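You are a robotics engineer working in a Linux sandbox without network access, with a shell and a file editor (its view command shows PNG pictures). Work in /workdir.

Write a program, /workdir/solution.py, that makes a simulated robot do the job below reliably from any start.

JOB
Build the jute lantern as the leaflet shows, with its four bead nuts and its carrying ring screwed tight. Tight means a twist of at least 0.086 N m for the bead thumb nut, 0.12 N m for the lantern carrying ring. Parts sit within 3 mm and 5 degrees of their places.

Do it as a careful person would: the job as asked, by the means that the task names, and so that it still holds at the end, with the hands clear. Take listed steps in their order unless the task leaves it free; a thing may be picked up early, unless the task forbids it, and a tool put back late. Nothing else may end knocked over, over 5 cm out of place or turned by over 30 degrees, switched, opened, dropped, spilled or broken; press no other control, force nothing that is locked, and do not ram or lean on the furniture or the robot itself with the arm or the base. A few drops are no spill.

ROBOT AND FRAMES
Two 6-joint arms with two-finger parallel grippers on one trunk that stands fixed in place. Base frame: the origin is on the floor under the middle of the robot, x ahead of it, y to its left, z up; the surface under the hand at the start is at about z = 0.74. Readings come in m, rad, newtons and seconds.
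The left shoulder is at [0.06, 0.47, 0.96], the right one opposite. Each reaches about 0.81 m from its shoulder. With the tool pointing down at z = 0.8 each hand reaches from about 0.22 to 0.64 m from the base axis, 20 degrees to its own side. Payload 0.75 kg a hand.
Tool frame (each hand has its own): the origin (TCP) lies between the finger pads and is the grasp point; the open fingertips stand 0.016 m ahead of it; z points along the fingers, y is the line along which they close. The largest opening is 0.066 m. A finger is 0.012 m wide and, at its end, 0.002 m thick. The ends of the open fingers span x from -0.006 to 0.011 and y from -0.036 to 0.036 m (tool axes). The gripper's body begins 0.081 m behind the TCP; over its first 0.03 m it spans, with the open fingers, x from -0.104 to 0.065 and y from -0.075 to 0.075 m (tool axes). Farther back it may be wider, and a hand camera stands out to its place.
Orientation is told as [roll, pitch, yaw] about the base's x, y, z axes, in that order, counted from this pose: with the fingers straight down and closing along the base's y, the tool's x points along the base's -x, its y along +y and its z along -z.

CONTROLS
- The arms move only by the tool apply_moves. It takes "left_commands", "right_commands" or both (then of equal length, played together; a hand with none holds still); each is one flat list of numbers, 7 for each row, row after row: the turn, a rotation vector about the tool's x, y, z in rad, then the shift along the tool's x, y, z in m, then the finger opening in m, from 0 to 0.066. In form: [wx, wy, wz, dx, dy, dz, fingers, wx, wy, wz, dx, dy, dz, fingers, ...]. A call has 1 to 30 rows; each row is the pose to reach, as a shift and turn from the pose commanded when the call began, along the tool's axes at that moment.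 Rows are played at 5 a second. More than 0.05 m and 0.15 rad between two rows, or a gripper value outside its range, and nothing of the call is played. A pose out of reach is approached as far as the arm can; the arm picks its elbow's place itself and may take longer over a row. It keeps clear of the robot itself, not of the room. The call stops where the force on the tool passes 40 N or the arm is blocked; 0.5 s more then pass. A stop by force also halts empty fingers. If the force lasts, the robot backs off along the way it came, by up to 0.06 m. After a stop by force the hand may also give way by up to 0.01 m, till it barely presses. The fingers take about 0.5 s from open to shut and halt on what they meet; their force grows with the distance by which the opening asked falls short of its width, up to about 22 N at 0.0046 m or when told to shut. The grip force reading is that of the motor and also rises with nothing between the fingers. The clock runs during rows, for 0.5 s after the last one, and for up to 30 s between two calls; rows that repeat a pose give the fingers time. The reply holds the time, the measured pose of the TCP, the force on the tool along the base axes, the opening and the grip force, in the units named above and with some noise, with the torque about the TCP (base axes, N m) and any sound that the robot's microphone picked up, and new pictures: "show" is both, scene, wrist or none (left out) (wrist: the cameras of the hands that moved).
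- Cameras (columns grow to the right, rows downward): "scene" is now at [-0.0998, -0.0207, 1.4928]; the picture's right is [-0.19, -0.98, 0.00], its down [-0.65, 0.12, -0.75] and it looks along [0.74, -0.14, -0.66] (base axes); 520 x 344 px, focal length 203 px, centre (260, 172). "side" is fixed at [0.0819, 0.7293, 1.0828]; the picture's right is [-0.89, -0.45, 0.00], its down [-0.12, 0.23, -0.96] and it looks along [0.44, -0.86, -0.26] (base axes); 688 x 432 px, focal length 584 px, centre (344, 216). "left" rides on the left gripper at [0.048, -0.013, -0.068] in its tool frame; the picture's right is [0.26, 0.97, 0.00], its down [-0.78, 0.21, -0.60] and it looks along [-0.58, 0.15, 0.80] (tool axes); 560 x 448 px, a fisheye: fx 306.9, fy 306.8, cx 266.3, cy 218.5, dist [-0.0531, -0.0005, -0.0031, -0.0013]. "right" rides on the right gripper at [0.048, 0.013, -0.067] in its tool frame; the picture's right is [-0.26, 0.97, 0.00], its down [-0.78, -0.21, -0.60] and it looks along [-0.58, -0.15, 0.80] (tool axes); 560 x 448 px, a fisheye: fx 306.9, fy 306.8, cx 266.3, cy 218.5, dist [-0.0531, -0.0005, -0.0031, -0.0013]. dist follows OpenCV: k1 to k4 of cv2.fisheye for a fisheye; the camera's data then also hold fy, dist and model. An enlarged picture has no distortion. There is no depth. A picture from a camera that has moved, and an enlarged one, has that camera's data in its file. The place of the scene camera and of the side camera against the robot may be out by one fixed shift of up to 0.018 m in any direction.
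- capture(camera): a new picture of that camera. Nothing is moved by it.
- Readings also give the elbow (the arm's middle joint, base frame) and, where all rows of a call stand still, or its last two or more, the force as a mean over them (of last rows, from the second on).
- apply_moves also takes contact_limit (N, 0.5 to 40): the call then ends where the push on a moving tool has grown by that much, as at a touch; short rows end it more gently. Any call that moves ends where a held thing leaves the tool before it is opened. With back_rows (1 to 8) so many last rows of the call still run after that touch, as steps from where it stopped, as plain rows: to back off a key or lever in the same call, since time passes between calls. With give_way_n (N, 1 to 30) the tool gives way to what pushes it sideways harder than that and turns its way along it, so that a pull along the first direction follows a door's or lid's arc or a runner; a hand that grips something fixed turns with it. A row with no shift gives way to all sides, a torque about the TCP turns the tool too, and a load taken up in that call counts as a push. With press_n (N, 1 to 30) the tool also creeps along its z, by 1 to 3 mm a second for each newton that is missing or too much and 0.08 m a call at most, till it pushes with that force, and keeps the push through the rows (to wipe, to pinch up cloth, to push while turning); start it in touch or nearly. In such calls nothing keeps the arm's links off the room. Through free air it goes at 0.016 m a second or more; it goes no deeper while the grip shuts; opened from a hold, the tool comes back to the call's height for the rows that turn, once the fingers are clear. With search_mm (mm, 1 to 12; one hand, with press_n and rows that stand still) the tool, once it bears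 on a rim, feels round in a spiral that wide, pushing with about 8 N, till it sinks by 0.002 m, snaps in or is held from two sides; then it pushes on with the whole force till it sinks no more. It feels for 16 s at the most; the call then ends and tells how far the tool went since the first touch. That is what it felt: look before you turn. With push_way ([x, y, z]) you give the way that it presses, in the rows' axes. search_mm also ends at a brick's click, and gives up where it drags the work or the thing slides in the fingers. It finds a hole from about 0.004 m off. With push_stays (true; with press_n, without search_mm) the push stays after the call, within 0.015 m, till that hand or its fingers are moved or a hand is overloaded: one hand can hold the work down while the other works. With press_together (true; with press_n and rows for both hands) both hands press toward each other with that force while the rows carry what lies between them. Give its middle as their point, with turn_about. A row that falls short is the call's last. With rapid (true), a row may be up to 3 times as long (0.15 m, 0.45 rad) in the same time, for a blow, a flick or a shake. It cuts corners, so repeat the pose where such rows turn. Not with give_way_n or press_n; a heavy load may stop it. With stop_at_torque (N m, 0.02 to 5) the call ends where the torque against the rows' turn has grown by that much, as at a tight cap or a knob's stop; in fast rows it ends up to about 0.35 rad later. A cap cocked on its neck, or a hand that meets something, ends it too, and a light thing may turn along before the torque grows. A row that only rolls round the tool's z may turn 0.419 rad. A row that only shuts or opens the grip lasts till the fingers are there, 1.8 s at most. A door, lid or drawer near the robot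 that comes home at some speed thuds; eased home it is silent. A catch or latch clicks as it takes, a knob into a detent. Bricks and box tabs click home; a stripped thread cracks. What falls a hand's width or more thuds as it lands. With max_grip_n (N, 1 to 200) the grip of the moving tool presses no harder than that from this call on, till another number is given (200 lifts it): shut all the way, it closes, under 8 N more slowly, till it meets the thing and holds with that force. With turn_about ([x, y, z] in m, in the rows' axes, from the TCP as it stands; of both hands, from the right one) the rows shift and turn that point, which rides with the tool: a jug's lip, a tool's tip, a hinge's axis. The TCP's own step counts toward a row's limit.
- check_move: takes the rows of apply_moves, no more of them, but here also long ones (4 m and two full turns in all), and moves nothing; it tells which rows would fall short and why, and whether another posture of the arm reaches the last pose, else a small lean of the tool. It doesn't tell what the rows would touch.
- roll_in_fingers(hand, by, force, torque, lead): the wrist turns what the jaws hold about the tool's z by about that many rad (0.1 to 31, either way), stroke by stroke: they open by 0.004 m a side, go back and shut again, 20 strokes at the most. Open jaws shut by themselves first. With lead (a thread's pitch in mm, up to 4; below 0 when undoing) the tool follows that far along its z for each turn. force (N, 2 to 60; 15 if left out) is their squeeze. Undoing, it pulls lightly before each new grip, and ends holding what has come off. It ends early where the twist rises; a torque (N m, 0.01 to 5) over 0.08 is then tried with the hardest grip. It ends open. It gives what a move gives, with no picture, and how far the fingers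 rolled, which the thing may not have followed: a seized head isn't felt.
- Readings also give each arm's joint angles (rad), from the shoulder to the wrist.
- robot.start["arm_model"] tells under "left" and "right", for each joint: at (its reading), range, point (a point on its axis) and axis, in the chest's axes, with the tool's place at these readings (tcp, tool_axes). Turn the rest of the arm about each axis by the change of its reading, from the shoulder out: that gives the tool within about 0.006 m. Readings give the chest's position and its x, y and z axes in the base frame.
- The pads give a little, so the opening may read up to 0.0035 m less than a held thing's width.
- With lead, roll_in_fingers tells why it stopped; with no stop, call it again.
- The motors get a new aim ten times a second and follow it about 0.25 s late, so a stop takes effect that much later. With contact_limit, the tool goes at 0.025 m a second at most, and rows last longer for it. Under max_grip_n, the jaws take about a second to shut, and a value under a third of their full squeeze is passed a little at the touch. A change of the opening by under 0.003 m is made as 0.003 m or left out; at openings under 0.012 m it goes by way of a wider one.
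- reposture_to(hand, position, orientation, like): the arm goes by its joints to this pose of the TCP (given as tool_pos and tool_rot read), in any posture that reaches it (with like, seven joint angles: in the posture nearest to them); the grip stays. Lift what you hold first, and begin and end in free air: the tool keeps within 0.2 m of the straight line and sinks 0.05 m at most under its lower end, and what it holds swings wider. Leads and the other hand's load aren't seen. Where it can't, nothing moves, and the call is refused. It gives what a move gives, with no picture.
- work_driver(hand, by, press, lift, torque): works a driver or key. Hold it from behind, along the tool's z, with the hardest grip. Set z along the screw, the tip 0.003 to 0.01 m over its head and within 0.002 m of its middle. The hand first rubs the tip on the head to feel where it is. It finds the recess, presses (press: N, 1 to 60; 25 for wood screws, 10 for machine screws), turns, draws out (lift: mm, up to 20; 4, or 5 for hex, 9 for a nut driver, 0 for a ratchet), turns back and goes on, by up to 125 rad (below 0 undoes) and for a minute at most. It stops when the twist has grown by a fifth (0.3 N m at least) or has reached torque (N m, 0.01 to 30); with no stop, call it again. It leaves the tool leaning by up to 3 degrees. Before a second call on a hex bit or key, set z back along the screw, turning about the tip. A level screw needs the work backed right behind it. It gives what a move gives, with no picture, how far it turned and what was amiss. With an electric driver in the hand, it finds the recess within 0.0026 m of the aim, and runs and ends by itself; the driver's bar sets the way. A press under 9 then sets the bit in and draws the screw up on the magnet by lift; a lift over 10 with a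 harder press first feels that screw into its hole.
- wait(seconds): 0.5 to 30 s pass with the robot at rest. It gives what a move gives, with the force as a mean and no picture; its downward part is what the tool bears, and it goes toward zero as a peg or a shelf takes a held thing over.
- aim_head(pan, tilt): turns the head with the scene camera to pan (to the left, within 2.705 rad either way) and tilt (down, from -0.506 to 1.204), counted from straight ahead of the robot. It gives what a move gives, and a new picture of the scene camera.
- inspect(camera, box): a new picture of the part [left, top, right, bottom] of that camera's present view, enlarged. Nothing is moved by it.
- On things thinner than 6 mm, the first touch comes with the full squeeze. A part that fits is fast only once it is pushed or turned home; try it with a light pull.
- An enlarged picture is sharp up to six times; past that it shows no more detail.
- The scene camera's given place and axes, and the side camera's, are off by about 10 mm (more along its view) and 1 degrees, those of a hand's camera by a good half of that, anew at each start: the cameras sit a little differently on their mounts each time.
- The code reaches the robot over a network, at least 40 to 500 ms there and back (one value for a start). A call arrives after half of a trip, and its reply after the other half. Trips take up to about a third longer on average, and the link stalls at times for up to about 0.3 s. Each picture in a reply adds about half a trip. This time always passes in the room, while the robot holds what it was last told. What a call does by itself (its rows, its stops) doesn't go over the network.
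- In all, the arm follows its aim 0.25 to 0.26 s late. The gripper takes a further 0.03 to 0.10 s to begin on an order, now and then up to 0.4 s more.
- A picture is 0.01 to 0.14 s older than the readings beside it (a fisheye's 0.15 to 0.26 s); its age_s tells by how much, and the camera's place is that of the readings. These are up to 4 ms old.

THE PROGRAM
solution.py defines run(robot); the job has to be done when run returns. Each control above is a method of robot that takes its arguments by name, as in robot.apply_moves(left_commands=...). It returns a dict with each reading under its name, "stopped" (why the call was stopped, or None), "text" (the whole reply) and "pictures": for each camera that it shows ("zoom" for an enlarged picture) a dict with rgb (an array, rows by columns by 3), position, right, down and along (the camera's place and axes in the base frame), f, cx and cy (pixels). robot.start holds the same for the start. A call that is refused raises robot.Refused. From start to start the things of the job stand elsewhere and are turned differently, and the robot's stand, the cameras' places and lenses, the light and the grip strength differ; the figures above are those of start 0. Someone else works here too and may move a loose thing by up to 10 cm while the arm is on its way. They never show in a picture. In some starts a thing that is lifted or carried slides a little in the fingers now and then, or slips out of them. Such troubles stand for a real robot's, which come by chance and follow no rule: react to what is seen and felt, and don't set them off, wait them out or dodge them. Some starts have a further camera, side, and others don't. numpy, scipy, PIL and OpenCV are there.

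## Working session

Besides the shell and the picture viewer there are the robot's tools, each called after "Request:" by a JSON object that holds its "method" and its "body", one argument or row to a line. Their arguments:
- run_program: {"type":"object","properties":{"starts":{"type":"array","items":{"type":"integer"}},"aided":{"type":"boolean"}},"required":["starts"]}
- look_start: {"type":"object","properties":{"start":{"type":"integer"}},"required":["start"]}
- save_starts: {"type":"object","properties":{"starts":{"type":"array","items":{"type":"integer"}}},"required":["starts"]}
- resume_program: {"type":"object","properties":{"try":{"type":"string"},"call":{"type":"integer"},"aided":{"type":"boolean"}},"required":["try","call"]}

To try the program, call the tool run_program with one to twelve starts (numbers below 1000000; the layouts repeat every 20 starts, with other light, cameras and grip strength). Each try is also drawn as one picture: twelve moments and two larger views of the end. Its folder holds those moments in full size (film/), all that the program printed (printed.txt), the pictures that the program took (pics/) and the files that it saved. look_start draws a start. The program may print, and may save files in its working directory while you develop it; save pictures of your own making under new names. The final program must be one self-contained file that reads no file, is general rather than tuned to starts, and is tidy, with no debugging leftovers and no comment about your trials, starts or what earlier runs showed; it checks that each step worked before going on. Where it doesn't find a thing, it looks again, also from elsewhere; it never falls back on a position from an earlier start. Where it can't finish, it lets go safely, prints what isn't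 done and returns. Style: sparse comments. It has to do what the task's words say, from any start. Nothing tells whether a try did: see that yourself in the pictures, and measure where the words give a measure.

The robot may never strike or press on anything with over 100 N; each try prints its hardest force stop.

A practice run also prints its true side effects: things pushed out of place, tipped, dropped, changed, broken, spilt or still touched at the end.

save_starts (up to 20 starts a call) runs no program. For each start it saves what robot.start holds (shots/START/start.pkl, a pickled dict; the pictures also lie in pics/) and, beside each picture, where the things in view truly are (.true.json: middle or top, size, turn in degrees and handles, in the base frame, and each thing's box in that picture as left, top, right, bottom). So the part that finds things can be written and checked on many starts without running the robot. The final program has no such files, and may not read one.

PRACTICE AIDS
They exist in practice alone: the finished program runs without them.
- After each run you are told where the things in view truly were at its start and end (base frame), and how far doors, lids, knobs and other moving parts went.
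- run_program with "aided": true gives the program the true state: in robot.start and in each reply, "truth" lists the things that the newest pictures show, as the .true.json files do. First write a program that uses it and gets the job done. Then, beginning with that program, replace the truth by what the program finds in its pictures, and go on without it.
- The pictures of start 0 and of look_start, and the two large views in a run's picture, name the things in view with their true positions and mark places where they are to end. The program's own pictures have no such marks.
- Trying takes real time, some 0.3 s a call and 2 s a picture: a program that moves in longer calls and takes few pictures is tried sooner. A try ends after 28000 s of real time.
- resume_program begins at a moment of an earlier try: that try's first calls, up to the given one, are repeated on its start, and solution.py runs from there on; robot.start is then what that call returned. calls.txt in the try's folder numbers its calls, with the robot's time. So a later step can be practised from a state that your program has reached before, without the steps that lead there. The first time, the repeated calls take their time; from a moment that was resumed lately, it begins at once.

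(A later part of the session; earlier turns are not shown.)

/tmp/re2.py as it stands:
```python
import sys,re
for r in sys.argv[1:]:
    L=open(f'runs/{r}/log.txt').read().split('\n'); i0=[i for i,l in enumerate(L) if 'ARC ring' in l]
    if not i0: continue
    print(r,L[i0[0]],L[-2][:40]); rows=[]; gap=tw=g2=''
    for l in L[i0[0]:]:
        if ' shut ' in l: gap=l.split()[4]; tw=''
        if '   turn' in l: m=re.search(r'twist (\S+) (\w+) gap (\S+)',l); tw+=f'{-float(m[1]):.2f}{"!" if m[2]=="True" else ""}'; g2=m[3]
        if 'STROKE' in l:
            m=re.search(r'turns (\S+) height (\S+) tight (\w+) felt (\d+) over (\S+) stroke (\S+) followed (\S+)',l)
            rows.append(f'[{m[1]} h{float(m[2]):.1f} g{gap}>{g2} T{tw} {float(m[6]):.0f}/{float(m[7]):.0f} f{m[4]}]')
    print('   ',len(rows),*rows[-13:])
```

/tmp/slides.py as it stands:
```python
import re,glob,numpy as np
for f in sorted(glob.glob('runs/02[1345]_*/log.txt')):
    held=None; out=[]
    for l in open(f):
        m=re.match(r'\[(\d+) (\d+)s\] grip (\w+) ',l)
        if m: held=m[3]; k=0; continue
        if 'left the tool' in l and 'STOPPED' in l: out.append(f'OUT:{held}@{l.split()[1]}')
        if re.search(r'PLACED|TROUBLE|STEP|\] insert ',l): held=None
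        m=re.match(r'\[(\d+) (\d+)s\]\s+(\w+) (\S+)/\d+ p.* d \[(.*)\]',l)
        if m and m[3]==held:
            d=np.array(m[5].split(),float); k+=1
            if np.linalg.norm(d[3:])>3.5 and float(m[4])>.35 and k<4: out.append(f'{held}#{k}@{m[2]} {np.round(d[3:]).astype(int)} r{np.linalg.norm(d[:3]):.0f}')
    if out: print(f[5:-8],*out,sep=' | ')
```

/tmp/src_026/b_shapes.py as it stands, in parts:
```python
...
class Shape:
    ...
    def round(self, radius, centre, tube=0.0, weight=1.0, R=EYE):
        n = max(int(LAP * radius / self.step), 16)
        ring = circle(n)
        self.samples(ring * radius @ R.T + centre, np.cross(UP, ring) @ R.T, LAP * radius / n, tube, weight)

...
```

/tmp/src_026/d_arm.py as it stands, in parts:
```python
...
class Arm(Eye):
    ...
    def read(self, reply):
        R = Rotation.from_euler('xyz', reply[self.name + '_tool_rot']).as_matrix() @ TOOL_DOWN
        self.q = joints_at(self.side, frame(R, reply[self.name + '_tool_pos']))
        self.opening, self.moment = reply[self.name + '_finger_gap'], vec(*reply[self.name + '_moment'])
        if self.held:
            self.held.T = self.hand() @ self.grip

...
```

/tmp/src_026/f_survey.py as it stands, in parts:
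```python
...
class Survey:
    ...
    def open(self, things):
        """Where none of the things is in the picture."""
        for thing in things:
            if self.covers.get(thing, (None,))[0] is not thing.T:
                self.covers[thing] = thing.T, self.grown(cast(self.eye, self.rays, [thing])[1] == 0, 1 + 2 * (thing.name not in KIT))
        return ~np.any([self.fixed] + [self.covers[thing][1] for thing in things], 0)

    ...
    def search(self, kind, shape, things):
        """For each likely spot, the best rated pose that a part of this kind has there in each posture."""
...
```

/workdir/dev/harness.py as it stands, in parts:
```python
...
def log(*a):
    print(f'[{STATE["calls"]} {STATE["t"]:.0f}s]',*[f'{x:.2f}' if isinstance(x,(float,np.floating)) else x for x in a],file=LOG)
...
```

```bash
cd /workdir; cat src/f_survey.py; grep -n "def ground" -A14 src/*.py; grep -n "def resting" -A10 src/*.py; cat tools/strokes.py
```

```text
# ---------------------------------------------------------------- what lies on the bench

KIT = dict(panel=4, plate=1, roof=1, post=4, socket=1, candle=1, nut=4, ring=1)
# The range of brightness, red-green and yellow-blue in which each surface shows; other surfaces may look like anything.
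RANGES = dict(wood=[(-0.6, -0.03, 0.0), (1, 0.24, 0.47)], jute=[(-0.7, 0.03, 0.1), (0.4, 0.25, 0.35)],
              cord=[(-1.3, 0.1, 0.2), (0.3, 0.36, 0.55)],
              walnut=[(-3, 0.12, 0.12), (-0.45, 0.42, 0.5)], hollow=[(-3, 0.05, 0.05), (-0.6, 0.5, 0.5)],
              red=[(-3, 0.55, 0.2), (1, 2, 2)], wax=[(-0.75, -0.1, -0.03), (1, 0.12, 0.2)],
              brass=[(-3, -0.2, 0.45), (1, 0.5, 2)], steel=[(-3, -0.3, 0.5), (1, 0.5, 2)])


def yawed(R, span, step):
    return list(rot_z(np.arange(0, span, step) * DEG) @ R)


ON_SIDE, RING_LYING = rot_x(np.pi / 2), rot_x(101.5 * DEG)
POSTURES = dict(panel=[yawed(EYE, 180, 15)], plate=[yawed(EYE, 90, 10)], roof=[yawed(EYE, 90, 10)], socket=[[EYE]], nut=[[EYE]],
                post=[yawed(EYE, 90, 30), yawed(ON_SIDE, 180, 9)], candle=[[EYE], yawed(ON_SIDE, 360, 20)],
                ring=[yawed(RING_LYING, 360, 20)])
ASPECTS = dict(post=yawed(EYE, 360, 30), ring=RING_LYING.T @ yawed(RING_LYING, 360, 24),
               nut=[EYE] + yawed(rot_x(np.pi / 4), 360, 60) + yawed(ON_SIDE, 180, 30))


def ground(points):
    x, y = points[..., 0] / MM, points[..., 1] / MM
    return np.where((x > DIM['mat_x0']) & (x < DIM['mat_x1']) & (np.abs(y) < DIM['mat_y']), 0, -DIM['mat_t'] * MM)


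def resting(shape, R, middle):
    """The pose in which the shape, turned by R, rests on the bench with its middle over this point."""
    T = frame(R, middle - R @ shape.middle)
    corners = carry(T, shape.corners)
    return shifted(T, UP * (ground(0.5 * (corners + middle)) - corners[:, 2]).max())


def local_mean(values, weights, width):
    sums = np.dstack([values * weights, weights]).astype(np.float32)
    sums = cv2.blur(cv2.blur(sums, (width, width)), (width, width))
    return sums[..., :-1] / (sums[..., -1:] + 1e-4)


class Survey:
    """One view at half size: where it shows something that is neither mat nor table, and what that looks like."""

    def __init__(self, view, bench, things):
        self.view, self.eye = view, view.camera.p
        self.size = tuple(view.lens.size.astype(int)[::-1] // 2)
        pixels = 2 * np.c_[tuple(grid(*map(range, self.size)))][:, ::-1] + 0.5
        self.rays = view.rays(pixels)
        depth, _, paint, rise = cast(self.eye, self.rays, [bench])
        mat, table = ((view.lens.shows(pixels) & (paint == PAINT[name]) & (rise > least)).reshape(self.size)
                      for name, least in (('mat', -1), ('table', 0.5)))
        self.fixed, self.covers = self.grown(~(mat | table)), {}
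        self.grain = (2 * depth / view.lens.f[0]).reshape(self.size)
        fine = tones(view.level(1))
        tone = self.halved(fine)
        teal = np.clip((tone[..., 1:] @ vec(-0.88, -0.47) - 0.06) / 0.13, 0, 1)
        fringe = cv2.dilate((fine[..., 1] < -0.04).astype(np.uint8), np.ones((5, 5), np.uint8))
        weights = plain = (table & self.open(things) & (teal < 0.5))[..., None]
        for _ in range(3):
            usual = local_mean(tone, weights, int(np.clip(0.04 / np.median(self.grain), 9, 60)))
            weights = plain * np.exp(-np.sum(((tone - usual) / [0.12, 0.06, 0.06]) ** 2, -1, keepdims=True))
        odd = np.sum(((fine - cv2.resize(usual, fine.shape[1::-1])) * [1, 2, 2]) ** 2, -1)
        rough = (fine[..., 0] - cv2.GaussianBlur(fine[..., 0], (0, 0), 2.0)) ** 2
        odd, rough = (np.sqrt(cv2.GaussianBlur(self.halved(values * (1 - fringe)), (0, 0), 0.7)) for values in (odd, rough))
        brown = self.grown(table) & (tone[..., 1:].max(-1) < 0.5)
        self.thing = np.where(brown, np.clip((odd - 0.08) / 0.12, 0, 1), 1) * (1 - teal)
        self.signs = np.repeat(self.thing[None], len(PAINT), 0)
        for name, (low, high) in RANGES.items():
            beyond = np.maximum(np.maximum(low - tone, tone - high), 0) / [0.25, 0.07, 0.08]
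            self.signs[PAINT[name]] *= np.exp(-np.sum(beyond ** 2, -1))
        self.signs[PAINT['cord']] *= np.where(brown, np.clip(rough / 0.06, 0.2, 1), 1)

    def halved(self, picture):
        return cv2.resize(picture.astype(np.float32), self.size[::-1], interpolation=cv2.INTER_AREA)

    def grown(self, mask, by=1):
        return cv2.dilate(mask.reshape(self.size).astype(np.uint8), np.ones((2 * by + 1, 2 * by + 1), np.uint8)) > 0

    def open(self, things):
        """Where none of the things is in the picture."""
        for thing in things:
            if self.covers.get(thing, (None,))[0] is not thing.T:
                self.covers[thing] = thing.T, self.grown(cast(self.eye, self.rays, [thing])[1] == 0, 1 + 2 * (thing.name not in KIT))
        return ~np.any([self.fixed] + [self.covers[thing][1] for thing in things], 0)

    def cell(self, point):
        return (self.view.project(point)[0, ::-1] - 0.5) / 2

    def match(self, body, free, reach=0):
        """Slides the body's likeness over the picture; returns the best rating, its shift, the share shown and the share filled."""
        middle = carry(body.T, body.shape.middle)
        radius = body.shape.radius / norm(middle - self.eye) * self.view.lens.f[0] / 2
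        step = max(int(radius / 10), 1)
        marks = np.arange(-int(1.3 * radius / step) - 2, int(1.3 * radius / step) + 3) * step
        cells = np.c_[tuple(grid(marks, marks))] + np.round(self.cell(middle)).astype(int)
        _, owner, paint, _ = cast(self.eye, self.view.rays(2 * cells[:, ::-1] + 0.5), [body])
        inside = owner == 0
        used = cv2.dilate(inside.reshape(len(marks), -1).astype(np.uint8), np.ones((5, 5), np.uint8)).ravel() > 0
        cells, inside, paint = cells[used], inside[used], paint[used]
        if not inside.any():
            return 0, vec(0, 0), 0, 0
        marks = np.arange(-int(reach * radius / step), int(reach * radius / step) + 1) * step
        shifts = np.c_[tuple(grid(marks, marks))]
        row, column = (np.clip(cells[:, k] + shifts[:, k:k + 1], 0, self.size[k] - 1) for k in (0, 1))
        shown = free[row, column]

        def mean(values, where):
            return np.sum(values * shown * where, 1) / (np.sum(shown * where, 1) + 1e-3)

        share, thing = shown[:, inside].mean(1), self.thing[row, column]
        rating = np.sqrt(share) * mean(self.signs[paint, row, column], inside) * (1 - 0.6 * mean(thing, ~inside))
        k = rating.argmax()
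        return rating[k], shifts[k], share[k], mean(thing, inside)[k]

    def bare(self, points, things):
        """Which of the points show as plain mat or table."""
        plain = ~self.grown(~self.open(things) | (self.thing > 0.5))
        row, column = np.clip(self.view.project(points)[:, ::-1] / 2, 0, np.subtract(self.size, 1)).astype(int).T
        return plain[row, column]

    def search(self, kind, shape, things):
        """For each likely spot, the best rated pose that a part of this kind has there in each posture."""
        free = self.open(things)
        paints = np.intersect1d(np.concatenate([solid[1] for solid in shape.solids]), [PAINT[name] for name in RANGES])
        width = int(max(1.2 * shape.radius / np.median(self.grain[free] if free.any() else self.grain), 2)) | 1
        signs = cv2.blur(self.signs[paints].max(0) * free, (width, width))
        for _ in range(5):
            if signs.max() < 0.12:
                break
            peak = np.array(np.unravel_index(signs.argmax(), self.size))
            cv2.circle(signs, peak[::-1].tolist(), width, 0, -1)
            yield [max((self.tried(Body(kind, self.under(shape, R, peak), shape), free) for R in posture), key=first)
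                   for posture in POSTURES[kind]]

    def tried(self, body, free):
        rating, shift, *_ = self.match(body, free, 0.8)
        return rating, self.under(body.shape, body.T[:3, :3], self.cell(carry(body.T, body.shape.middle)) + shift)

    def under(self, shape, R, cell):
        """The resting pose whose middle shows in that cell."""
        T = resting(shape, R, 0 * UP)
        for _ in range(2):
            T = resting(shape, R, self.view.on_level(2 * cell[::-1] + 0.5, carry(T, shape.middle)[2])[0])
        return T
src/f_survey.py:25:def ground(points):
src/f_survey.py-26-    x, y = points[..., 0] / MM, points[..., 1] / MM
src/f_survey.py-27-    return np.where((x > DIM['mat_x0']) & (x < DIM['mat_x1']) & (np.abs(y) < DIM['mat_y']), 0, -DIM['mat_t'] * MM)
src/f_survey.py-28-
src/f_survey.py-29-
src/f_survey.py-30-def resting(shape, R, middle):
src/f_survey.py-31-    """The pose in which the shape, turned by R, rests on the bench with its middle over this point."""
src/f_survey.py-32-    T = frame(R, middle - R @ shape.middle)
src/f_survey.py-33-    corners = carry(T, shape.corners)
src/f_survey.py-34-    return shifted(T, UP * (ground(0.5 * (corners + middle)) - corners[:, 2]).max())
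src/f_survey.py-35-
src/f_survey.py-36-
src/f_survey.py-37-def local_mean(values, weights, width):
src/f_survey.py-38-    sums = np.dstack([values * weights, weights]).astype(np.float32)
src/f_survey.py-39-    sums = cv2.blur(cv2.blur(sums, (width, width)), (width, width))
src/f_survey.py:30:def resting(shape, R, middle):
src/f_survey.py-31-    """The pose in which the shape, turned by R, rests on the bench with its middle over this point."""
src/f_survey.py-32-    T = frame(R, middle - R @ shape.middle)
src/f_survey.py-33-    corners = carry(T, shape.corners)
src/f_survey.py-34-    return shifted(T, UP * (ground(0.5 * (corners + middle)) - corners[:, 2]).max())
src/f_survey.py-35-
src/f_survey.py-36-
src/f_survey.py-37-def local_mean(values, weights, width):
src/f_survey.py-38-    sums = np.dstack([values * weights, weights]).astype(np.float32)
src/f_survey.py-39-    sums = cv2.blur(cv2.blur(sums, (width, width)), (width, width))
src/f_survey.py-40-    return sums[..., :-1] / (sums[..., -1:] + 1e-4)
import re,sys,glob
for d in sorted(glob.glob(f'/workdir/runs/{sys.argv[1]}*')):
    cur=None;tw=[]
    def out():
        if cur: print(d.split('start')[-1],cur[0],f'n={len(cur)-1} {t-t0}s',' '.join(cur[-int(sys.argv[2]):]))
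    for l in open(d+'/log.txt'):
        m=re.match(r'\[\d+ (\d+)s\]',l)
        if not m: continue
        now=int(m[1])
        m=re.search(r'ARC (\w+) (\w)\w* (\S+) (\S+) (\S+)',l)
        if m: out(); t0=t=now; cur=[f'{m[1]}{m[2].upper()} tilt{float(m[3]):.0f} arc{float(m[4])-float(m[5]):.0f}']
        m=re.search(r'turn \S+ twist (\S+)',l)
        if m: tw.append(float(m[1]))
        m=re.search(r'STROKE turns (\S+) height (\S+) tight (\w)\w* felt (\d) over (\S+)',l)
        if m: t=now; cur.append(f'{float(m[1]):.1f}/h{float(m[2]):.1f}/{-100*min(tw):.0f}{"T"*(m[3]=="T")}'); tw=[]
    out()
```

```bash
cd /workdir; sed -i 's/rows\[-13:\]/rows[-5:]/' /tmp/re2.py; python3 /tmp/re2.py $(cd runs; ls -d 026_*) | cut -c1-260; python3 tools/strokes.py 026 4 | grep nut | cut -c1-150
```

```text
026_start200 [1686 3218s] ARC ring right 40.00 -168.00 -288.00 [1959 3840s] FINAL ring 0.81 0.41 -5.89 
    35 [5.94 h-0.4 g4.1>4.1 T0.10 10/9 f0] [5.97 h-0.0 g4.1>4.1 T0.15 10/9 f0] [5.99 h0.1 g4.1>4.1 T0.26 10/8 f1] [6.02 h0.2 g4.1>5.0 T0.63 10/4 f2] [6.05 h0.3 g38.9>38.2 T0.15 10/-0 f3]
026_start202 [1876 3639s] ARC ring right 40.00 176.00 84.00 [2139 4227s] FINAL ring 0.83 0.94 -5.51 
    33 [5.90 h0.5 g38.8>38.8 T0.03 10/10 f0] [5.93 h0.4 g38.8>38.8 T0.05 10/9 f0] [5.95 h0.2 g38.8>38.8 T0.22 10/5 f0] [5.98 h0.2 g38.8>38.8 T0.25 10/6 f1] [6.01 h0.2 g4.8>7.2 T0.73 10/-0 f2]
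026_start203 [1527 2292s] ARC ring right 0.00 -284.00 -500.00 [1703 2549s] FINAL ring 0.79 0.57 -6.27 
    23 [5.94 h-0.2 g4.3>4.3 T0.05 10/9 f0] [5.97 h0.2 g4.1>4.1 T0.14 10/10 f0] [5.99 h0.1 g38.9>38.9 T0.24 10/9 f1] [6.02 h0.1 g38.9>38.9 T0.25 10/8 f2] [6.05 h0.1 g38.9>38.6 T0.27 10/1 f3]
026_start207 [1595 2641s] ARC ring right 0.00 52.00 -164.00 [1778 2933s] FINAL ring 0.80 0.42 -5.44 
    23 [5.94 h-0.1 g4.5>4.5 T0.07 10/10 f0] [5.97 h-0.2 g3.9>3.9 T0.12 10/9 f0] [5.99 h0.4 g4.2>4.2 T0.23 10/9 f1] [6.02 h0.3 g38.7>38.7 T0.25 10/9 f2] [6.05 h0.3 g38.7>38.7 T0.18 10/1 f3]
026_start208 [1969 3701s] ARC ring right 40.00 -360.00 -472.00 [2246 4325s] FINAL roof 0.81 7.95 -0.32 
    33 [5.89 h0.1 g38.8>38.8 T0.05 10/11 f0] [5.92 h0.1 g38.7>38.7 T0.12 10/6 f0] [5.95 h-0.3 g38.8>38.8 T0.22 10/10 f1] [5.97 h-0.2 g4.0>4.1 T0.26 10/7 f2] [6.00 h-0.2 g4.1>5.4 T0.57 10/2 f3]
026_start210 [1505 2484s] ARC ring right 0.00 132.00 -84.00 [1661 2756s] FINAL ring 0.84 0.58 -5.89 
    23 [5.94 h-0.1 g4.3>4.3 T0.06 10/10 f0] [5.97 h0.0 g4.3>4.3 T0.13 10/9 f0] [5.99 h0.3 g4.3>4.3 T0.19 10/9 f1] [6.02 h0.3 g38.9>38.9 T0.26 10/8 f2] [6.05 h0.4 g38.9>38.6 T0.21 10/1 f3]
026_start211 [1472 2215s] ARC ring right 0.00 -288.00 -500.00 [1633 2466s] FINAL ring 0.80 0.32 -5.94 
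    23 [5.94 h-0.1 g4.3>4.3 T0.11 10/10 f0] [5.97 h-0.2 g4.5>4.5 T0.15 10/8 f0] [5.99 h0.1 g4.3>4.3 T0.19 10/8 f0] [6.02 h0.1 g38.7>38.7 T0.29 10/8 f1] [6.05 h0.1 g38.7>38.7 T0.26 10/1 f2]
026_start215 [1745 3227s] ARC ring right 40.00 -168.00 -288.00 [2059 3855s] FINAL roof 0.76 3.95 0.03 0
    35 [5.97 h0.2 g4.2>4.2 T0.09 10/8 f0] [5.99 h-0.0 g5.1>5.1 T0.24 10/11 f1] [6.02 h-0.1 g38.7>38.7 T0.15 10/8 f0] [6.05 h-0.1 g38.7>38.3 T0.10 10/0 f1] [6.07 h-0.1 g38.7>38.3 T0.22 10/-0 f2]
026_start216 [1774 3001s] ARC ring right 30.00 8.00 -120.00 [2076 3583s] FINAL ring 0.79 0.41 -5.67 
    34 [5.94 h-0.2 g4.2>4.2 T0.07 10/10 f0] [5.97 h-0.3 g5.7>5.7 T0.06 10/8 f0] [5.99 h0.3 g5.9>5.9 T0.15 10/8 f0] [6.02 h0.3 g4.2>4.2 T0.22 10/8 f1] [6.05 h0.2 g38.7>38.7 T0.20 10/4 f2]
026_start217 [1542 2966s] ARC ring left 40.00 -76.00 -204.00 [1869 3653s] FINAL roof 0.80 8.25 0.02 0
    37 [6.02 h0.3 g38.8>38.8 T0.08 10/-169 f0] [6.05 h-0.2 g38.8>38.8 T-0.07 10/-173 f0] [6.07 h-0.2 g38.8>38.8 T0.13 10/7 f0] [6.10 h0.4 g38.8>38.8 T0.32 10/-163 f1] [6.13 h-0.3 g4.6>6.8 T0.64 10/-2 f2]
026_start219 [1539 2290s] ARC ring right 20.00 28.00 -136.00 [1834 2806s] FINAL ring 0.83 0.62 -6.38 
    34 [5.94 h-0.3 g4.0>4.0 T0.05 10/9 f0] [5.97 h-0.1 g4.3>4.3 T0.10 10/9 f0] [5.99 h-0.6 g4.3>4.3 T0.16 10/9 f0] [6.02 h-0.7 g4.0>4.0 T0.24 10/8 f1] [6.05 h-0.6 g5.0>5.9 T0.58 10/2 f2]
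200 nutL tilt40 arc92 n=26 370s 5.9/h0.0/13 6.1/h-0.2/13T 6.2/h-0.2/16T 6.3/h-0.2/17T
200 nutR tilt30 arc128 n=20 338s 6.0/h0.0/28 6.1/h-1.0/14T 6.2/h-0.9/17T 6.2/h-0.9/17T
200 nutL tilt30 arc140 n=18 332s 5.8/h0.0/-2 6.1/h-0.5/15T 6.3/h-0.6/13T 6.5/h-0.7/15T
200 nutR tilt0 arc216 n=13 193s 6.0/h-1.1/3 6.1/h-1.1/25T 6.1/h-1.2/22T 6.2/h-1.1/19T
201 nutL tilt40 arc36 n=64 634s 6.1/h-0.3/4 6.2/h-0.1/16T 6.2/h0.0/20T 6.3/h-0.1/17T
201 nutR tilt40 arc96 n=0 0s nutR tilt40 arc96
201 nutR tilt40 arc96 n=0 0s nutR tilt40 arc96
201 nutR tilt40 arc96 n=0 0s nutR tilt40 arc96
201 nutR tilt40 arc96 n=0 0s nutR tilt40 arc96
201 nutR tilt40 arc96 n=0 0s nutR tilt40 arc96
201 nutR tilt40 arc96 n=0 0s nutR tilt40 arc96
201 nutR tilt40 arc96 n=0 0s nutR tilt40 arc96
201 nutR tilt40 arc96 n=0 0s nutR tilt40 arc96
201 nutR tilt40 arc96 n=0 0s nutR tilt40 arc96
201 nutR tilt40 arc96 n=0 0s nutR tilt40 arc96
202 nutL tilt50 arc52 n=46 541s 6.2/h-0.2/5 6.3/h-0.1/5T 6.3/h-0.2/10T 6.4/h-0.2/10T
202 nutR tilt40 arc100 n=24 345s 5.8/h-0.7/-4 6.1/h-0.9/12T 6.1/h-0.8/14T 6.2/h-0.8/24T
202 nutR tilt40 arc112 n=22 330s 5.9/h0.0/-7 6.2/h-0.2/20T 6.2/h-0.2/23T 6.3/h-0.1/14T
202 nutR tilt20 arc160 n=16 332s 5.8/h0.0/-0 6.1/h-0.6/20T 6.1/h-0.7/16T 6.2/h-0.6/21T
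203 nutR tilt20 arc164 n=16 249s 5.9/h0.0/-1 6.2/h-0.8/18T 6.3/h-0.7/14T 6.3/h-0.8/14T
203 nutR tilt0 arc216 n=13 163s 6.0/h-0.8/2 6.1/h-0.7/27T 6.1/h-0.9/21T 6.2/h-0.8/15T
203 nutR tilt0 arc212 n=13 165s 5.9/h-0.5/3 6.1/h-0.7/17T 6.2/h-0.7/23T 6.3/h-0.5/22T
203 nutR tilt0 arc216 n=13 177s 6.0/h-1.0/3 6.2/h-1.0/23T 6.2/h-1.0/23T 6.3/h-1.1/31T
207 nutR tilt20 arc152 n=18 314s 6.3/h-0.5/13 6.4/h-0.5/15T 6.8/h-0.7/21T 6.8/h-0.6/27T
207 nutR tilt0 arc216 n=13 178s 6.0/h-0.8/2 6.1/h-1.0/20T 6.2/h-1.0/21T 6.3/h-0.9/21T
207 nutR tilt0 arc212 n=13 177s 5.9/h0.0/6 6.1/h-0.2/22T 6.2/h-0.0/28T 6.3/h-0.1/24T
207 nutR tilt0 arc212 n=13 176s 5.9/h-0.2/3 6.1/h-0.2/16T 6.2/h-0.3/17T 6.3/h0.2/19T
208 nutR tilt40 arc72 n=35 502s 6.2/h0.5/15T 6.4/h0.4/11 6.5/h0.3/21T 6.6/h0.7/16T
208 nutR tilt30 arc108 n=23 358s 6.0/h0.0/11 6.1/h-0.5/12T 6.2/h-0.2/11T 6.2/h-0.2/12T
208 nutR tilt30 arc124 n=20 348s 5.9/h0.0/-1 6.2/h0.2/13T 6.2/h-0.2/18T 6.2/h-0.3/21T
208 nutR tilt0 arc216 n=13 212s 6.0/h-0.7/4 6.1/h-0.7/17T 6.1/h-0.8/17T 6.3/h-0.5/18T
210 nutR tilt0 arc216 n=13 176s 6.0/h-0.3/7 6.1/h-0.4/16T 6.2/h-0.4/17T 6.3/h-0.5/18T
210 nutR tilt0 arc216 n=13 176s 6.0/h-0.4/17 6.1/h-0.4/24T 6.2/h-0.4/20T 6.2/h-0.5/21T
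210 nutR tilt0 arc216 n=13 176s 6.0/h-0.4/3 6.1/h-0.4/20T 6.2/h-0.2/21T 6.3/h-0.4/23T
210 nutR tilt0 arc216 n=13 187s 6.0/h-0.5/24 6.3/h-0.4/23T 6.5/h-0.4/18T 6.5/h-0.4/19T
211 nutR tilt0 arc216 n=13 170s 6.0/h-0.1/13 6.2/h-0.1/18T 6.2/h-0.2/21T 6.3/h-0.1/18T
211 nutR tilt0 arc216 n=13 175s 6.0/h-0.7/4 6.2/h-0.9/20T 6.4/h-0.8/20T 6.5/h-0.9/23T
211 nutR tilt0 arc212 n=13 166s 5.9/h-0.5/-1 6.1/h-0.4/19T 6.2/h-0.5/23T 6.2/h-0.3/21T
211 nutR tilt0 arc212 n=13 163s 5.9/h-0.4/10 6.1/h-0.7/19T 6.1/h-0.6/17T 6.2/h-0.5/18T
215 nutL tilt40 arc84 n=29 377s 6.1/h-0.3/13 6.1/h-0.2/14T 6.2/h-0.1/8T 6.3/h-0.3/15T
215 nutR tilt30 arc128 n=20 312s 6.0/h0.0/13 6.1/h-1.3/18T 6.2/h-1.4/17T 6.3/h-1.1/14T
215 nutR tilt30 arc132 n=19 310s 5.9/h-0.2/-1 6.2/h-0.4/21T 6.3/h-0.3/16T 6.3/h-0.3/20T
215 nutR tilt0 arc212 n=13 196s 5.9/h0.1/6 6.1/h-0.1/19T 6.2/h0.1/17T 6.2/h-0.1/16T
216 nutR tilt40 arc104 n=24 319s 6.1/h-0.2/12 6.1/h-0.1/16T 6.1/h0.0/23T 6.2/h0.0/13T
216 nutR tilt30 arc140 n=18 296s 5.8/h0.0/-2 6.1/h-0.4/21T 6.2/h-0.3/18T 6.3/h-0.3/21T
216 nutR tilt10 arc152 n=17 233s 5.9/h0.9/4 6.3/h0.6/16T 6.3/h0.7/16T 6.4/h0.5/14T
216 nutR tilt0 arc216 n=13 192s 6.0/h-0.2/-4 6.1/h-0.3/16T 6.1/h-0.2/31T 6.2/h0.1/23T
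217 nutL tilt30 arc144 n=18 311s 6.0/h0.0/4 6.3/h0.2/17T 6.3/h-0.2/19T 6.4/h-0.1/20T
217 nutR tilt30 arc128 n=20 343s 6.0/h0.0/9 6.2/h-1.1/18T 6.2/h-1.2/23T 6.2/h-1.2/22T
217 nutL tilt0 arc212 n=13 199s 5.9/h-0.4/5 6.1/h-0.5/18T 6.2/h-0.4/21T 6.3/h-0.3/19T
217 nutR tilt0 arc212 n=13 199s 5.9/h-0.5/6 6.1/h-0.3/18T 6.1/h-0.4/22T 6.2/h-0.4/28T
219 nutR tilt30 arc140 n=18 256s 5.8/h0.0/3 6.1/h-1.2/21T 6.2/h-0.8/14T 6.2/h-0.8/19T
219 nutR tilt0 arc216 n=13 159s 6.0/h-0.8/2 6.1/h-0.8/20T 6.2/h-0.8/22T 6.3/h-1.0/17T
219 nutR tilt0 arc216 n=13 165s 6.0/h-0.0/17 6.2/h-0.2/17T 6.2/h-0.1/18T 6.3/h-0.1/22T
219 nutR tilt0 arc216 n=13 151s 6.0/h-0.3/9 6.1/h-0.4/18T 6.2/h-0.4/17T 6.2/h-0.4/19T
```

```bash
cd /workdir; cat dev/replay.py; cat src/d_arm.py | sed -n 60,237p; sed -n 60,75p src/b_shapes.py; grep -n "def make_plate" -A14 src/b_shapes.py; grep -n "^DIM" -A10 src/b_shapes.py
```

```text
import os,sys
os.chdir('/workdir')
exec(open('/workdir/dev/harness.py').read())
import json
from PIL import Image
def pics_of(run):
    calls=[l.split() for l in open(f'runs/{run}/calls.txt') if l[0].isdigit()]
    ns=[int(c[0]) for c in calls if c[-1] in('capture','inspect','aim_head')]
    fs=sorted([f for f in glob.glob(f'runs/{run}/pics/*.png') if not os.path.basename(f).startswith('000')],key=lambda f:int(os.path.basename(f).split('_')[0]))
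    ns=ns[len(ns)-len(fs):] if len(fs)<len(ns) else ns
    return dict(zip(ns,fs))
def load_pic(f):
    d=json.load(open(f[:-4]+'.json')); d['rgb']=np.array(Image.open(f).convert('RGB')); return d
def load_ck(run,name):
    f=sorted(glob.glob(f'runs/{run}/ck_{name}_*.pkl'))[-1]
    S={k:m(DIM) for k,m in MAKERS.items()}
    class Un(pickle.Unpickler):
        def persistent_load(self,p): return S[p[1]] if p[0]=='shape' else globals()[p[1]]
    w,st=Un(open(f,'rb')).load(); w.grips=make_grips(w.shapes); return w
def set_arm(arm,pic):
    arm.q=joints_at(arm.side,given_pose(pic)@inv(arm.given_mount))
        half = np.maximum(size / size.min() * radius * self.lens.f / norm(local), size / 12)
        if local[0, 2] < 0 or not self.lens.shows(middle)[0] or half[0] > 0.3 * size[0]:
            return []
        middle = np.clip(middle[0], half, size - half)
        reply = self.robot.inspect(camera=self.name, box=np.r_[middle - half, middle + half].tolist())
        return [View(reply['pictures']['zoom'], camera)]


class Head(Eye):
    def __init__(self, robot):
        super().__init__(robot, 'scene')
        self.pose = None

    def camera(self):
        return Body(self.name, self.pose.T, cov=self.pose.cov + spread(0.005, 0.005, 0.05, 0.05))

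    def saw(self, camera):
        self.pose = camera


class Arm(Eye):
    def __init__(self, robot, name):
        super().__init__(robot, name)
        self.side = 1 if name == 'right' else -1
        self.footing, self.lag = frame(), np.zeros((3, 6))
        self.range = 0.998 * np.delete(robot.start['arm_model'][name]['range'], 2, 0).T
        self.start_afresh()
        self.held, self.grip, self.hold, self.gap = None, None, None, OPEN
        self.read(robot.start)
        self.command = self.q
        self.given_mount = inv(links(self.side, self.q)[2]) @ given_pose(robot.start['pictures'][name])
        self.mount = Body(name, self.given_mount, cov=spread(0.7, 0.7, 4.5, 6))
        self.spheres = hand_spheres(self.side)
        self.shapes = [make_finger(1), make_finger(-1), make_blocks(palm_boxes(self.side)),
                       make_blocks([((-30, -30, -25), (30, 30, 300))]), make_blocks([((-30, -35, 0), (85, 35, 330))])]

    def start_afresh(self):
        self.errors, self.doubt, self.sights = np.zeros(18), np.diag(ARM_DOUBT ** 2), []
        self.calibrate()

    def read(self, reply):
        R = Rotation.from_euler('xyz', reply[self.name + '_tool_rot']).as_matrix() @ TOOL_DOWN
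        self.q = joints_at(self.side, frame(R, reply[self.name + '_tool_pos']))
        self.opening, self.moment = reply[self.name + '_finger_gap'], vec(*reply[self.name + '_moment'])
        if self.held:
            self.held.T = self.hand() @ self.grip

    def frames(self, q):
        upper, fore, tool = links(self.side, q + self.errors[:6])
        return self.base @ upper, self.base @ fore, self.base @ tool @ self.seat

    def hand(self, q=None):
        return self.frames(self.q if q is None else q)[2]

    def solve(self, T):
        return joints_at(self.side, inv(self.base) @ T @ inv(self.seat)) - self.errors[:6]

    def bodies(self, q=None, gap=None):
        upper, fore, hand = self.frames(self.q if q is None else q)
        half = (self.opening if gap is None else gap) / 2
        poses = [hand @ at(0, half, 0), hand @ at(0, -half, 0), hand, fore, upper]
        return [Body(self.name, T, shape) for T, shape in zip(poses, self.shapes)]

    def hull(self, q, gap, load=None):
        """Spheres that cover the forearm, the hand and its load at each of these joint angles."""
        _, fore, hand = self.frames(q)
        rows = self.spheres if load is None else np.r_[self.spheres, np.insert(load, 4, 0, 1)]
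        points = carry(hand, rows[:, :3]) + (hand[:, :3, 1] * np.reshape(gap, (-1, 1)))[:, None] * rows[:, 4:]
        points = np.concatenate([points, carry(fore, np.outer(np.linspace(0, FOREARM, 9), UP))], 1)
        return np.concatenate([points, np.broadcast_to(np.r_[rows[:, 3], [0.045] * 9][:, None], (*points.shape[:2], 1))], 2)

    def load(self):
        if self.held:
            return np.c_[carry(self.grip, self.held.shape.spheres[:, :3]), self.held.shape.spheres[:, 3]]

    def take(self, part):
        self.held, self.grip = part, inv(self.hand()) @ part.T

    def camera_at(self, errors, q):
        base, seat = nudged(frame(), errors[6:12]) @ self.footing, nudged(frame(), errors[12:])
        return base @ links(self.side, q + errors[:6])[2] @ seat @ self.mount.T

    def sensitivity(self, q):
        now = self.camera_at(self.errors, q)
        return now, np.stack([twist_between(now, self.camera_at(self.errors + step, q)) for step in np.eye(18) * 1e-5], -1) / 1e-5

    def camera(self):
        T, J = self.sensitivity(self.q)
        return Body(self.name, T, cov=J @ self.doubt @ J.T + spread(0.12, 0.12, 0.6, 0.6))

    def saw(self, camera):
        self.sights.append((self.q, camera.T, camera.cov))
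        self.calibrate()

    def calibrate(self):
        """Fits the arm's errors to where its camera was seen to be, trusting recent and nearby sights most."""
        if self.sights:
            q, seen, cov = (np.array(column) for column in zip(*self.sights[-60:]))
            remote = np.minimum(norm((q - q[-1]) * LEVERS, axis=1) / 0.1 + 0.15 * np.arange(len(q))[::-1], 1)
            weights = np.linalg.inv(2 * cov + spread(0.1, 0.1, 0.5, 0.5) * (0.01 + remote ** 2)[:, None, None])
            for _ in range(4):
                now, J = self.sensitivity(q)
                miss = twist_between(now, seen)
                W = weights / (1 + np.einsum('ni,nij,nj->n', miss, weights, miss) / 200)[:, None, None]
                self.doubt = np.linalg.inv(np.einsum('nia,nij,njb->ab', J, W, J) + np.diag(ARM_DOUBT ** -2))
                self.errors = self.errors + self.doubt @ (np.einsum('nia,nij,nj->a', J, W, miss) - self.errors / ARM_DOUBT ** 2)
        self.base, self.seat = nudged(frame(), self.errors[6:12]) @ self.footing, nudged(frame(), self.errors[12:])

    def trail(self, q, way):
        """By how much friction and weight keep each joint off its command when it moves this way (-1, 0 or 1)."""
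        weight = 2.35e-3 * (6.8 * np.sin(q[1] + 0.2) + 4.05 * np.sin(q[1] + q[2]) + 0.3)
        middle = vec(-0.7e-3, 6.5e-3 + weight, 7e-3, 0, 1.5e-3, 0)
        half = vec(2.7e-3, 3.5e-3 + abs(weight), 7e-3, 3e-3, 4.5e-3, 3e-3)
        low, high = middle - half + self.lag[1], middle + half + self.lag[-1]
        return (low + high) / 2 - way * (high - low) / 2

    def send(self, commands, gap, **options):
        commands = np.clip(commands, *self.range)
        poses = links(self.side, np.r_[[self.command], commands])[2]
        steps = twist_between(poses[:-1], poses[1:])
        longest = 0.145 * (2 if options.get('rapid') else 1)
        counts = np.maximum(norm(steps[:, :3], axis=1) / longest, norm(steps[:, 3:], axis=1) / 0.048).astype(int) + 1
        commands = np.concatenate([np.linspace(a, b, n + 1)[1:] for a, b, n in zip([self.command, *commands], commands, counts)])
        gaps = np.repeat(gap + 0 * counts, counts)
        for row in range(0, len(commands), 30):
            some, gap = commands[row:row + 30], gaps[row:row + 30]
            poses = inv(links(self.side, self.command)[2]) @ links(self.side, some)[2]
            rows = np.c_[turn_vector(poses[:, :3, :3]), poses[:, :3, 3], gap]
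            reply = self.robot.apply_moves(**{self.name + '_commands': rows.ravel().tolist()}, **options)
            self.command, self.gap = some[-1], gap[-1]
            self.read(reply)
            if reply['stopped']:
                self.command = self.q - self.trail(self.q, 0)
                with suppress(self.robot.Refused):
                    self.sync(self.command)
                raise Stopped(f'the {self.name} arm was {reply["stopped"]}')

    def play(self, path, free=True, rest=0, gap=None, **options):
        """Runs through the joint path, commanding each joint ahead by what its friction holds it back."""
        steps = np.diff(np.r_[[self.q], path], axis=0)
        moving = np.abs(steps).sum(0) > vec(0.3, 0.3, 0.5, 1.5, 1.2, 1.5) * 1e-3
        ways = np.sign(steps) * moving
        commands = [q - self.trail(q, way) for q, way in zip(path, ways)]
        gap = self.gap if gap is None else np.pad(gap, (1, rest), 'edge')
        self.send(np.array([self.q - self.trail(self.q, 0.7 * ways[0])] + commands + commands[-1:] * rest), gap, **options)
        if free:
            for j, way in enumerate(ways[-1].astype(int)):
                if way and np.all(ways[-3:, j] == way):
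                    miss = np.clip(self.q[j] - path[-1][j], -6e-3, 6e-3)
                    self.lag[way, j] = np.clip(self.lag[way, j] + 0.3 * miss, -0.015, 0.015)

    def slide(self, goal, step=0.012, free=True, rest=0, partly=False):
        """Moves the hand along a straight line; with partly, as far as the arm can."""
        start = self.hand()
        twist = twist_between(start, goal)
        count = int(max(norm(twist[3:]), 0.15 * norm(twist[:3])) / step) + 1
        path = self.solve(between(start, goal, np.arange(1, count + 1) / count))
        fine = np.minimum.accumulate((leeway(path) > -0.08) & (np.abs(np.diff(np.r_[[self.q], path], axis=0)).max(1) < 0.8))
        if not (fine[-1] or partly):
            raise Trouble(f'the {self.name} arm does not reach that far')
        if fine[0]:
            self.play(path[fine], free, rest)

    def set_gap(self, gap, rest=0, **options):
        self.send(np.array([self.command] * (1 + rest)), float(np.clip(gap, 0, OPEN)), **options)

    def has_crept(self):
        was = self.hand()
        self.set_gap(self.gap)
        return norm(twist_between(was, self.hand())[3:]) > 0.8 * MM

    def sync(self, q):
        """Goes there by the joints, which also makes the commanded pose known, at the start and after a stop."""
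        T = links(self.side, q)[2]
        reply = self.robot.reposture_to(hand=self.name, position=T[:3, 3].tolist(), like=np.insert(q, 2, 0).tolist(),
                                        orientation=Rotation.from_matrix(T[:3, :3] @ TOOL_DOWN).as_euler('xyz').tolist())
        self.command = q
        self.read(reply)
        for a, b in zip(corners, corners[1:] + corners[:1]):
            self.line((*a, z), (*b, z), **kw)

    def square(self, half, z, centre=(0, 0), **kw):
        self.loop([(centre[0] + i * half, centre[1] + j * half) for i, j in ((1, 1), (-1, 1), (-1, -1), (1, -1))], z, **kw)

    def round(self, radius, centre, tube=0.0, weight=1.0, R=EYE):
        n = max(int(LAP * radius / self.step), 16)
        ring = circle(n)
        self.samples(ring * radius @ R.T + centre, np.cross(UP, ring) @ R.T, LAP * radius / n, tube, weight)

    def finish(self, middle=None):
        self.rows = np.concatenate(self.rows) if self.rows else np.zeros((0, 9))
        self.rank = np.arange(len(self.rows)) * 0.618034 % 1
        self.corners = np.concatenate([s[5] for s in self.solids])
        self.middle = (self.corners.min(0) + self.corners.max(0)) / 2 if middle is None else middle * MM
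200:def make_plate(d):
201-    s = Shape()
202-    w, t, gap = d['plate'], d['plate_t'], d['window']
203-    for k, (i, j) in enumerate(CORNERS):
204-        s.block((gap, -w, 0), (w, w, t), 'wood', 'burnt', edges=False, R=rot_z(k * np.pi / 2))
205-        s.drum(d['hole'], -0.02, t + 0.02, 'hollow', (i * d['rod'], j * d['rod']), sides=12, hard=False)
206-        for z in (0, t):
207-            s.round(d['hole'], (i * d['rod'], j * d['rod'], z))
208-    for z in (0, t):
209-        s.square(w, z, trim=5)
210-        s.square(gap, z)
211-    return s.finish()
212-
213-
214-def make_roof(d):
114:DIM = dict(rod=46.0, rod_r=2.35, rod_top=141.0, thread=122.0, base=61.8, deck=18.0, pocket=10.3, recess=25.6,
115-           cr_out=72.0, cr_in=63.0, cr_h=10.0, cr_l=39.0, cr_m=8.0, mat_x0=-190.0, mat_x1=129.0, mat_y=389.5, mat_t=9.0,
116-           st_l=48.0, st_w=11.1, st_h=16.0,
117-           post=10.0, post_h=106.0, groove=3.0, groove_in=5.7, bore=2.9,
118-           pan_w=39.5, pan_t=2.5, pan_h=98.0, pan_f=8.8, plate=61.9, plate_t=8.0, window=31.6, hole=3.0,
119-           roof=65.6, eave=30.0, eave_lo=26.3, peak=13.5, peak_z=55.5, band0=55.5, band1=49.0, knob=15.0, knob_z=67.0,
120-           stud=2.9, stud_z=77.0, plug=31.0,
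121-           sock=25.0, sock_in=21.0, sock_h=18.0, sock_floor=3.0, wax=19.0, wax_h=39.0,
122-           bead=10.65, bead_h=7.65, bead_n=3.5, bead_hole=2.95, ring=15.9, ring_t=3.9, ring_z=32.0, hub=12.0, hub_h=12.0)
123-# The stands, pegs and strips that are fixed to the mat.
124-HOLDERS = dict(panel=[(x, y, 2) for x in (-20, 80) for y in (-335, 335)], post=[(-130, y, 0) for y in (-200, -135, 135, 200)],
```

```bash
cd /workdir; grep -h PLACED runs/02[346]_*/log.txt | awk '{k=$4; s[k]=s[k]" "$5} END{for(k in s) print k,s[k]}' | python3 -c "
import sys,numpy as np
for l in sys.stdin:
    a=l.split(); v=np.sort(np.array(a[1:],float)); print(a[0],len(v),v[:6],np.median(v))"
python3 - <<'E'
import re,glob,numpy as np
v=[]
for f in sorted(glob.glob('runs/02[346]_*/log.txt')):
    L=open(f).read().split('\n')
    for i,l in enumerate(L):
        if 'ARC nut' in l and ' nut ' in L[i+2]:
            m=re.search(r'nut (\S+)/.* d \[(.*)\]',L[i+2]); d=np.array(m[2].split(),float)
            if float(m[1])>.3: v.append(np.hypot(*d[3:5]))
print(np.round(np.sort(v)[-12:],1),np.median(v),len(v))
E
sed -i 's/02\[1345\]/026/' /tmp/slides.py; python3 /tmp/slides.py; grep -H "grip ring" runs/02[3456]_*/log.txt | awk '{print $1,$5,$6}' | sed 's/runs.//; s/.log.txt:.[0-9]*//' | paste - - - - ; grep -A400 "STEP 11" runs/026_start202/log.txt | awk '/STEP 12/{exit} {print}' | grep -E "shut|turn|STROKE|STOPPED| nut " | tail -42 | cut -c1-170
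```

```text
socket 37 [0.5  0.53 0.62 0.82 0.82 0.82] 0.83
nut 130 [0.46 0.67 0.71 0.72 0.72 0.73] 0.79
plate 33 [0.7  0.7  0.7  0.71 0.72 0.72] 0.74
ring 30 [0.63 0.68 0.69 0.7  0.7  0.71] 0.75
panel 132 [0.45 0.64 0.67 0.67 0.68 0.68] 0.75
candle 33 [0.7  0.71 0.71 0.72 0.72 0.72] 0.78
roof 32 [0.78 0.78 0.78 0.79 0.79 0.79] 0.81
post 132 [0.7  0.72 0.72 0.72 0.72 0.73] 0.78
[1.6 1.7 1.7 1.7 1.7 1.7 1.7 1.8 1.9 2.  2.  3.8] 0.8203657720797473 131
026_start201 | OUT:None@2106s]
026_start203 | OUT:ring@2212s]
026_start207 | candle#3@351 [2 3 0] r1 | OUT:ring@2557s]
026_start210 | panel#2@904 [ 0 -5 -3] r3 | panel#2@968 [ 0 -2 -3] r1 | roof#2@2345 [-1  2 -6] r1 | OUT:ring@2400s]
026_start211 | OUT:plate@1052s]
026_start215 | candle#2@424 [ 0 -2  3] r4 | candle#3@435 [4 0 0] r2
026_start216 | socket#3@161 [ 3 -4  0] r0
023_start121 23.20 24.00	023_start123 23.40 24.00	023_start124 23.50 24.00	023_start125 23.40 24.00
023_start127 23.50 24.00	023_start128 23.40 24.00	023_start131 39.10 39.60	023_start132 23.30 24.00
023_start132 23.30 24.00	023_start134 23.30 24.00	023_start136 23.50 24.00	024_start140 22.90 24.00
024_start142 39.00 39.60	024_start142 39.00 39.60	024_start146 23.30 24.00	024_start149 23.40 24.00
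024_start150 23.20 24.00	024_start153 23.40 24.00	024_start158 23.30 24.00	024_start159 23.30 24.00
024_start162 23.80 24.00	024_start162 22.60 24.00	025_start154 23.00 24.00	025_start154 38.90 39.60
025_start155 23.50 24.00	025_start157 23.30 24.00	025_start157 22.80 24.00	025_start161 38.90 39.60
025_start167 23.40 24.00	025_start168 21.70 24.00	025_start170 23.40 24.00	025_start172 23.60 24.00
026_start200 23.30 24.00	026_start202 23.20 24.00	026_start202 22.60 24.00	026_start203 23.50 24.00
026_start203 23.50 24.00	026_start207 23.40 24.00	026_start207 23.40 24.00	026_start208 23.40 24.00
026_start210 23.50 24.00	026_start210 21.80 24.00	026_start211 39.00 39.60	026_start215 23.30 24.00
026_start216 23.30 24.00	026_start217 38.20 39.60	026_start219 23.60 24.00	
[1054 1952s] shut gap 19.6 F 17.6 f [-10.2  11.9   1.9] m [-0.19 -0.06 -0.09]
[1055 1956s]    turn -72.00 twist -0.00 False gap 19.6 F 17.9 f [-10.7   5.9   0.5] m [ 0.   -0.11  0.13] lag [ -2.79   9.81 -46.08  -1.15  24.68   2.4 ]
[1057 1960s] STROKE turns 5.34 height 0.22 tight False felt 0 over 0.00 stroke 52.00 followed 52.00
[1058 1962s] shut gap 20.0 F 16.5 f [-6.3  6.9  0.5] m [-0.17 -0.03 -0.09]
[1059 1966s]    turn -72.00 twist 0.08 False gap 19.6 F 15.4 f [-11.9   5.7   1.6] m [ 0.05 -0.17  0.13] lag [ -2.91   6.86 -37.36  -0.09  21.6    8.18]
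[1061 1971s] STROKE turns 5.49 height 0.11 tight False felt 0 over 0.00 stroke 52.00 followed 52.00
[1062 1973s] shut gap 20.0 F 15.7 f [-6.2  7.4  0.2] m [-0.16 -0.04 -0.13]
[1063 1976s]    turn -72.00 twist 0.10 False gap 20.2 F 15.6 f [-11.5   5.8   0.2] m [ 0.   -0.18  0.1 ] lag [ -2.6    8.   -42.5    2.4   22.01   5.  ]
[1065 1981s] STROKE turns 5.63 height 0.00 tight False felt 0 over 0.00 stroke 52.00 followed 52.00
[1068 1986s] shut gap 19.6 F 16.1 f [-7.7  8.4  1.5] m [-0.05 -0.03 -0.01]
[1069 1989s]    turn -72.00 twist 0.09 False gap 19.6 F 16.2 f [-10.4   4.8   1.1] m [-0.01 -0.2   0.12] lag [ -1.84  10.57 -44.95   1.37  21.27   5.35]
[1074 1994s]     nut 0.74/100 p[ 45.51  46.67 133.83] lean[0.03 0.  ] yaw126.5 d [-0.    0.03  0.23  0.43  0.26 -0.17]
[1074 1994s] STROKE turns 5.78 height -0.17 tight False felt 0 over 0.00 stroke 52.00 followed 51.96
[1075 1997s] shut gap 20.0 F 18.1 f [-4.5  5.9  1.4] m [-0.16 -0.03 -0.1 ]
[1076 2000s]    turn -72.00 twist 0.04 False gap 20.0 F 18.3 f [-10.5   5.6   0. ] m [-0.02 -0.17  0.14] lag [ -3.55   9.56 -45.57   2.4   23.72   5.69]
[1078 2005s] STROKE turns 5.92 height 0.00 tight False felt 0 over 0.00 stroke 52.00 followed 52.00
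[1080 2007s] shut gap 19.6 F 18.0 f [-0.5  0.9 -0.6] m [-0.17 -0.07 -0.08]
[1081 2011s]    turn -72.00 twist -0.05 False gap 19.6 F 18.4 f [-12.5   5.9   0.5] m [-0.03 -0.19  0.26] lag [ -3.68   2.12 -26.88   7.86  11.86 -10.01]
[1083 2016s] STROKE turns 6.07 height 0.00 tight False felt 0 over 0.00 stroke 52.00 followed 52.00
[1084 2018s] shut gap 20.0 F 15.8 f [-4.9  6.1  1.1] m [-0.16  0.02 -0.12]
[1085 2019s]    turn -32.00 twist 0.02 False gap 19.6 F 14.6 f [ 12.4 -12.1  -2.4] m [0.21 0.09 0.14] lag [ -5.42 -48.2  -12.17  22.25  -6.08 -25.08]
[1086 2020s]    turn -43.46 twist -0.03 False gap 19.8 F 15.3 f [ 13.9 -11.7  -1.8] m [0.2  0.13 0.1 ] lag [ -4.48 -48.42 -12.39  20.53  -2.42 -25.17]
[1087 2022s]    turn -54.92 twist 0.07 False gap 20.2 F 16.1 f [-10.8   6.3   0.8] m [ 0.02 -0.2   0.13] lag [ -2.38   1.28 -25.53   3.17   4.96  -1.19]
[1088 2024s]    turn -66.38 twist 0.12 False gap 19.6 F 15.2 f [-13.1   8.6   1.1] m [ 0.05 -0.18  0.09] lag [ -2.69   7.03 -36.51   6.59  13.26   1.16]
[1089 2025s]    turn -72.00 twist -0.05 False gap 19.6 F 14.7 f [-13.9   6.8   1.8] m [ 0.01 -0.11  0.18] lag [ -2.53   7.78 -38.65   4.94  16.33  -2.56]
[1094 2029s]     nut 0.74/99 p[ 45.57  46.41 133.77] lean[ 0.03 -0.02] yaw-29.6 d [ 0.02  0.03 -0.14  0.36 -0.26 -0.23]
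[1094 2029s] STROKE turns 6.21 height -0.23 tight False felt 0 over 0.11 stroke 52.00 followed 51.48
[1095 2032s] shut gap 20.0 F 21.4 f [-2.2  3.3  2.1] m [0.13 0.09 0.04]
[1096 2034s]    turn -31.46 twist 0.14 False gap 19.6 F 19.8 f [ 9.9 -9.6 -2.2] m [0.27 0.08 0.07] lag [ -3.91 -48.87  -7.7   14.03 -11.02 -10.43]
[1097 2035s]    turn -42.92 twist -0.05 False gap 19.6 F 19.9 f [10.8 -9.1 -3.7] m [0.13 0.04 0.14] lag [ -3.14 -49.47  -8.61  15.69  -5.66 -20.23]
[1102 2039s]     nut 0.74/99 p[ 45.82  46.14 133.89] lean[ 0.03 -0.01] yaw-56.1 d [ 0.01  0.03 -3.58  0.34 -0.25 -0.11]
[1102 2039s] STROKE turns 6.28 height -0.11 tight True felt 1 over 0.18 stroke 22.92 followed 26.08
[1104 2044s] shut gap 20.0 F 20.9 f [-4.4  4.7  1.2] m [0.12 0.02 0.01]
[1105 2045s]    turn -31.46 twist 0.15 False gap 19.6 F 20.0 f [10.3 -9.7 -2. ] m [0.24 0.09 0.02] lag [ -3.77 -53.2   -2.25  10.66 -16.25 -11.74]
[1106 2046s]    turn -42.92 twist -0.10 False gap 19.6 F 19.8 f [ 4.9 -4.2  8.1] m [0.13 0.1  0.14] lag [ -3.11   0.12 -15.11  16.78  11.99 -23.44]
[1111 2050s]     nut 0.73/97 p[ 46.22  45.72 133.81] lean[ 0.01 -0.02] yaw-79.0 d [ 0.02  0.01  0.02  0.18 -0.04 -0.19]
[1111 2050s] STROKE turns 6.34 height -0.18 tight True felt 2 over 0.24 stroke 22.92 followed 22.86
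[1115 2058s] shut gap 20.0 F 21.4 f [ 6.3 -7.2  0.4] m [-0.1   0.03 -0.04]
[1116 2060s]    turn -31.46 twist 0.05 False gap 19.6 F 20.5 f [ 8.9 -9.   0.1] m [0.2  0.12 0.07] lag [ -2.85 -51.51  -7.76  14.39 -10.88 -14.67]
[1117 2061s]    turn -42.92 twist -0.10 False gap 19.6 F 19.9 f [-1.5  0.3  1.1] m [-0.04 -0.18  0.22] lag [ -2.04  -1.13 -11.47  11.69   4.25 -15.78]
[1122 2065s]     nut 0.73/98 p[ 46.45  45.75 133.81] lean[0.03 0.02] yaw-101.4 d [-0.02  0.03  0.53  0.28  0.23 -0.19]
[1122 2065s] STROKE turns 6.40 height -0.18 tight True felt 3 over 0.30 stroke 22.92 followed 22.48
```

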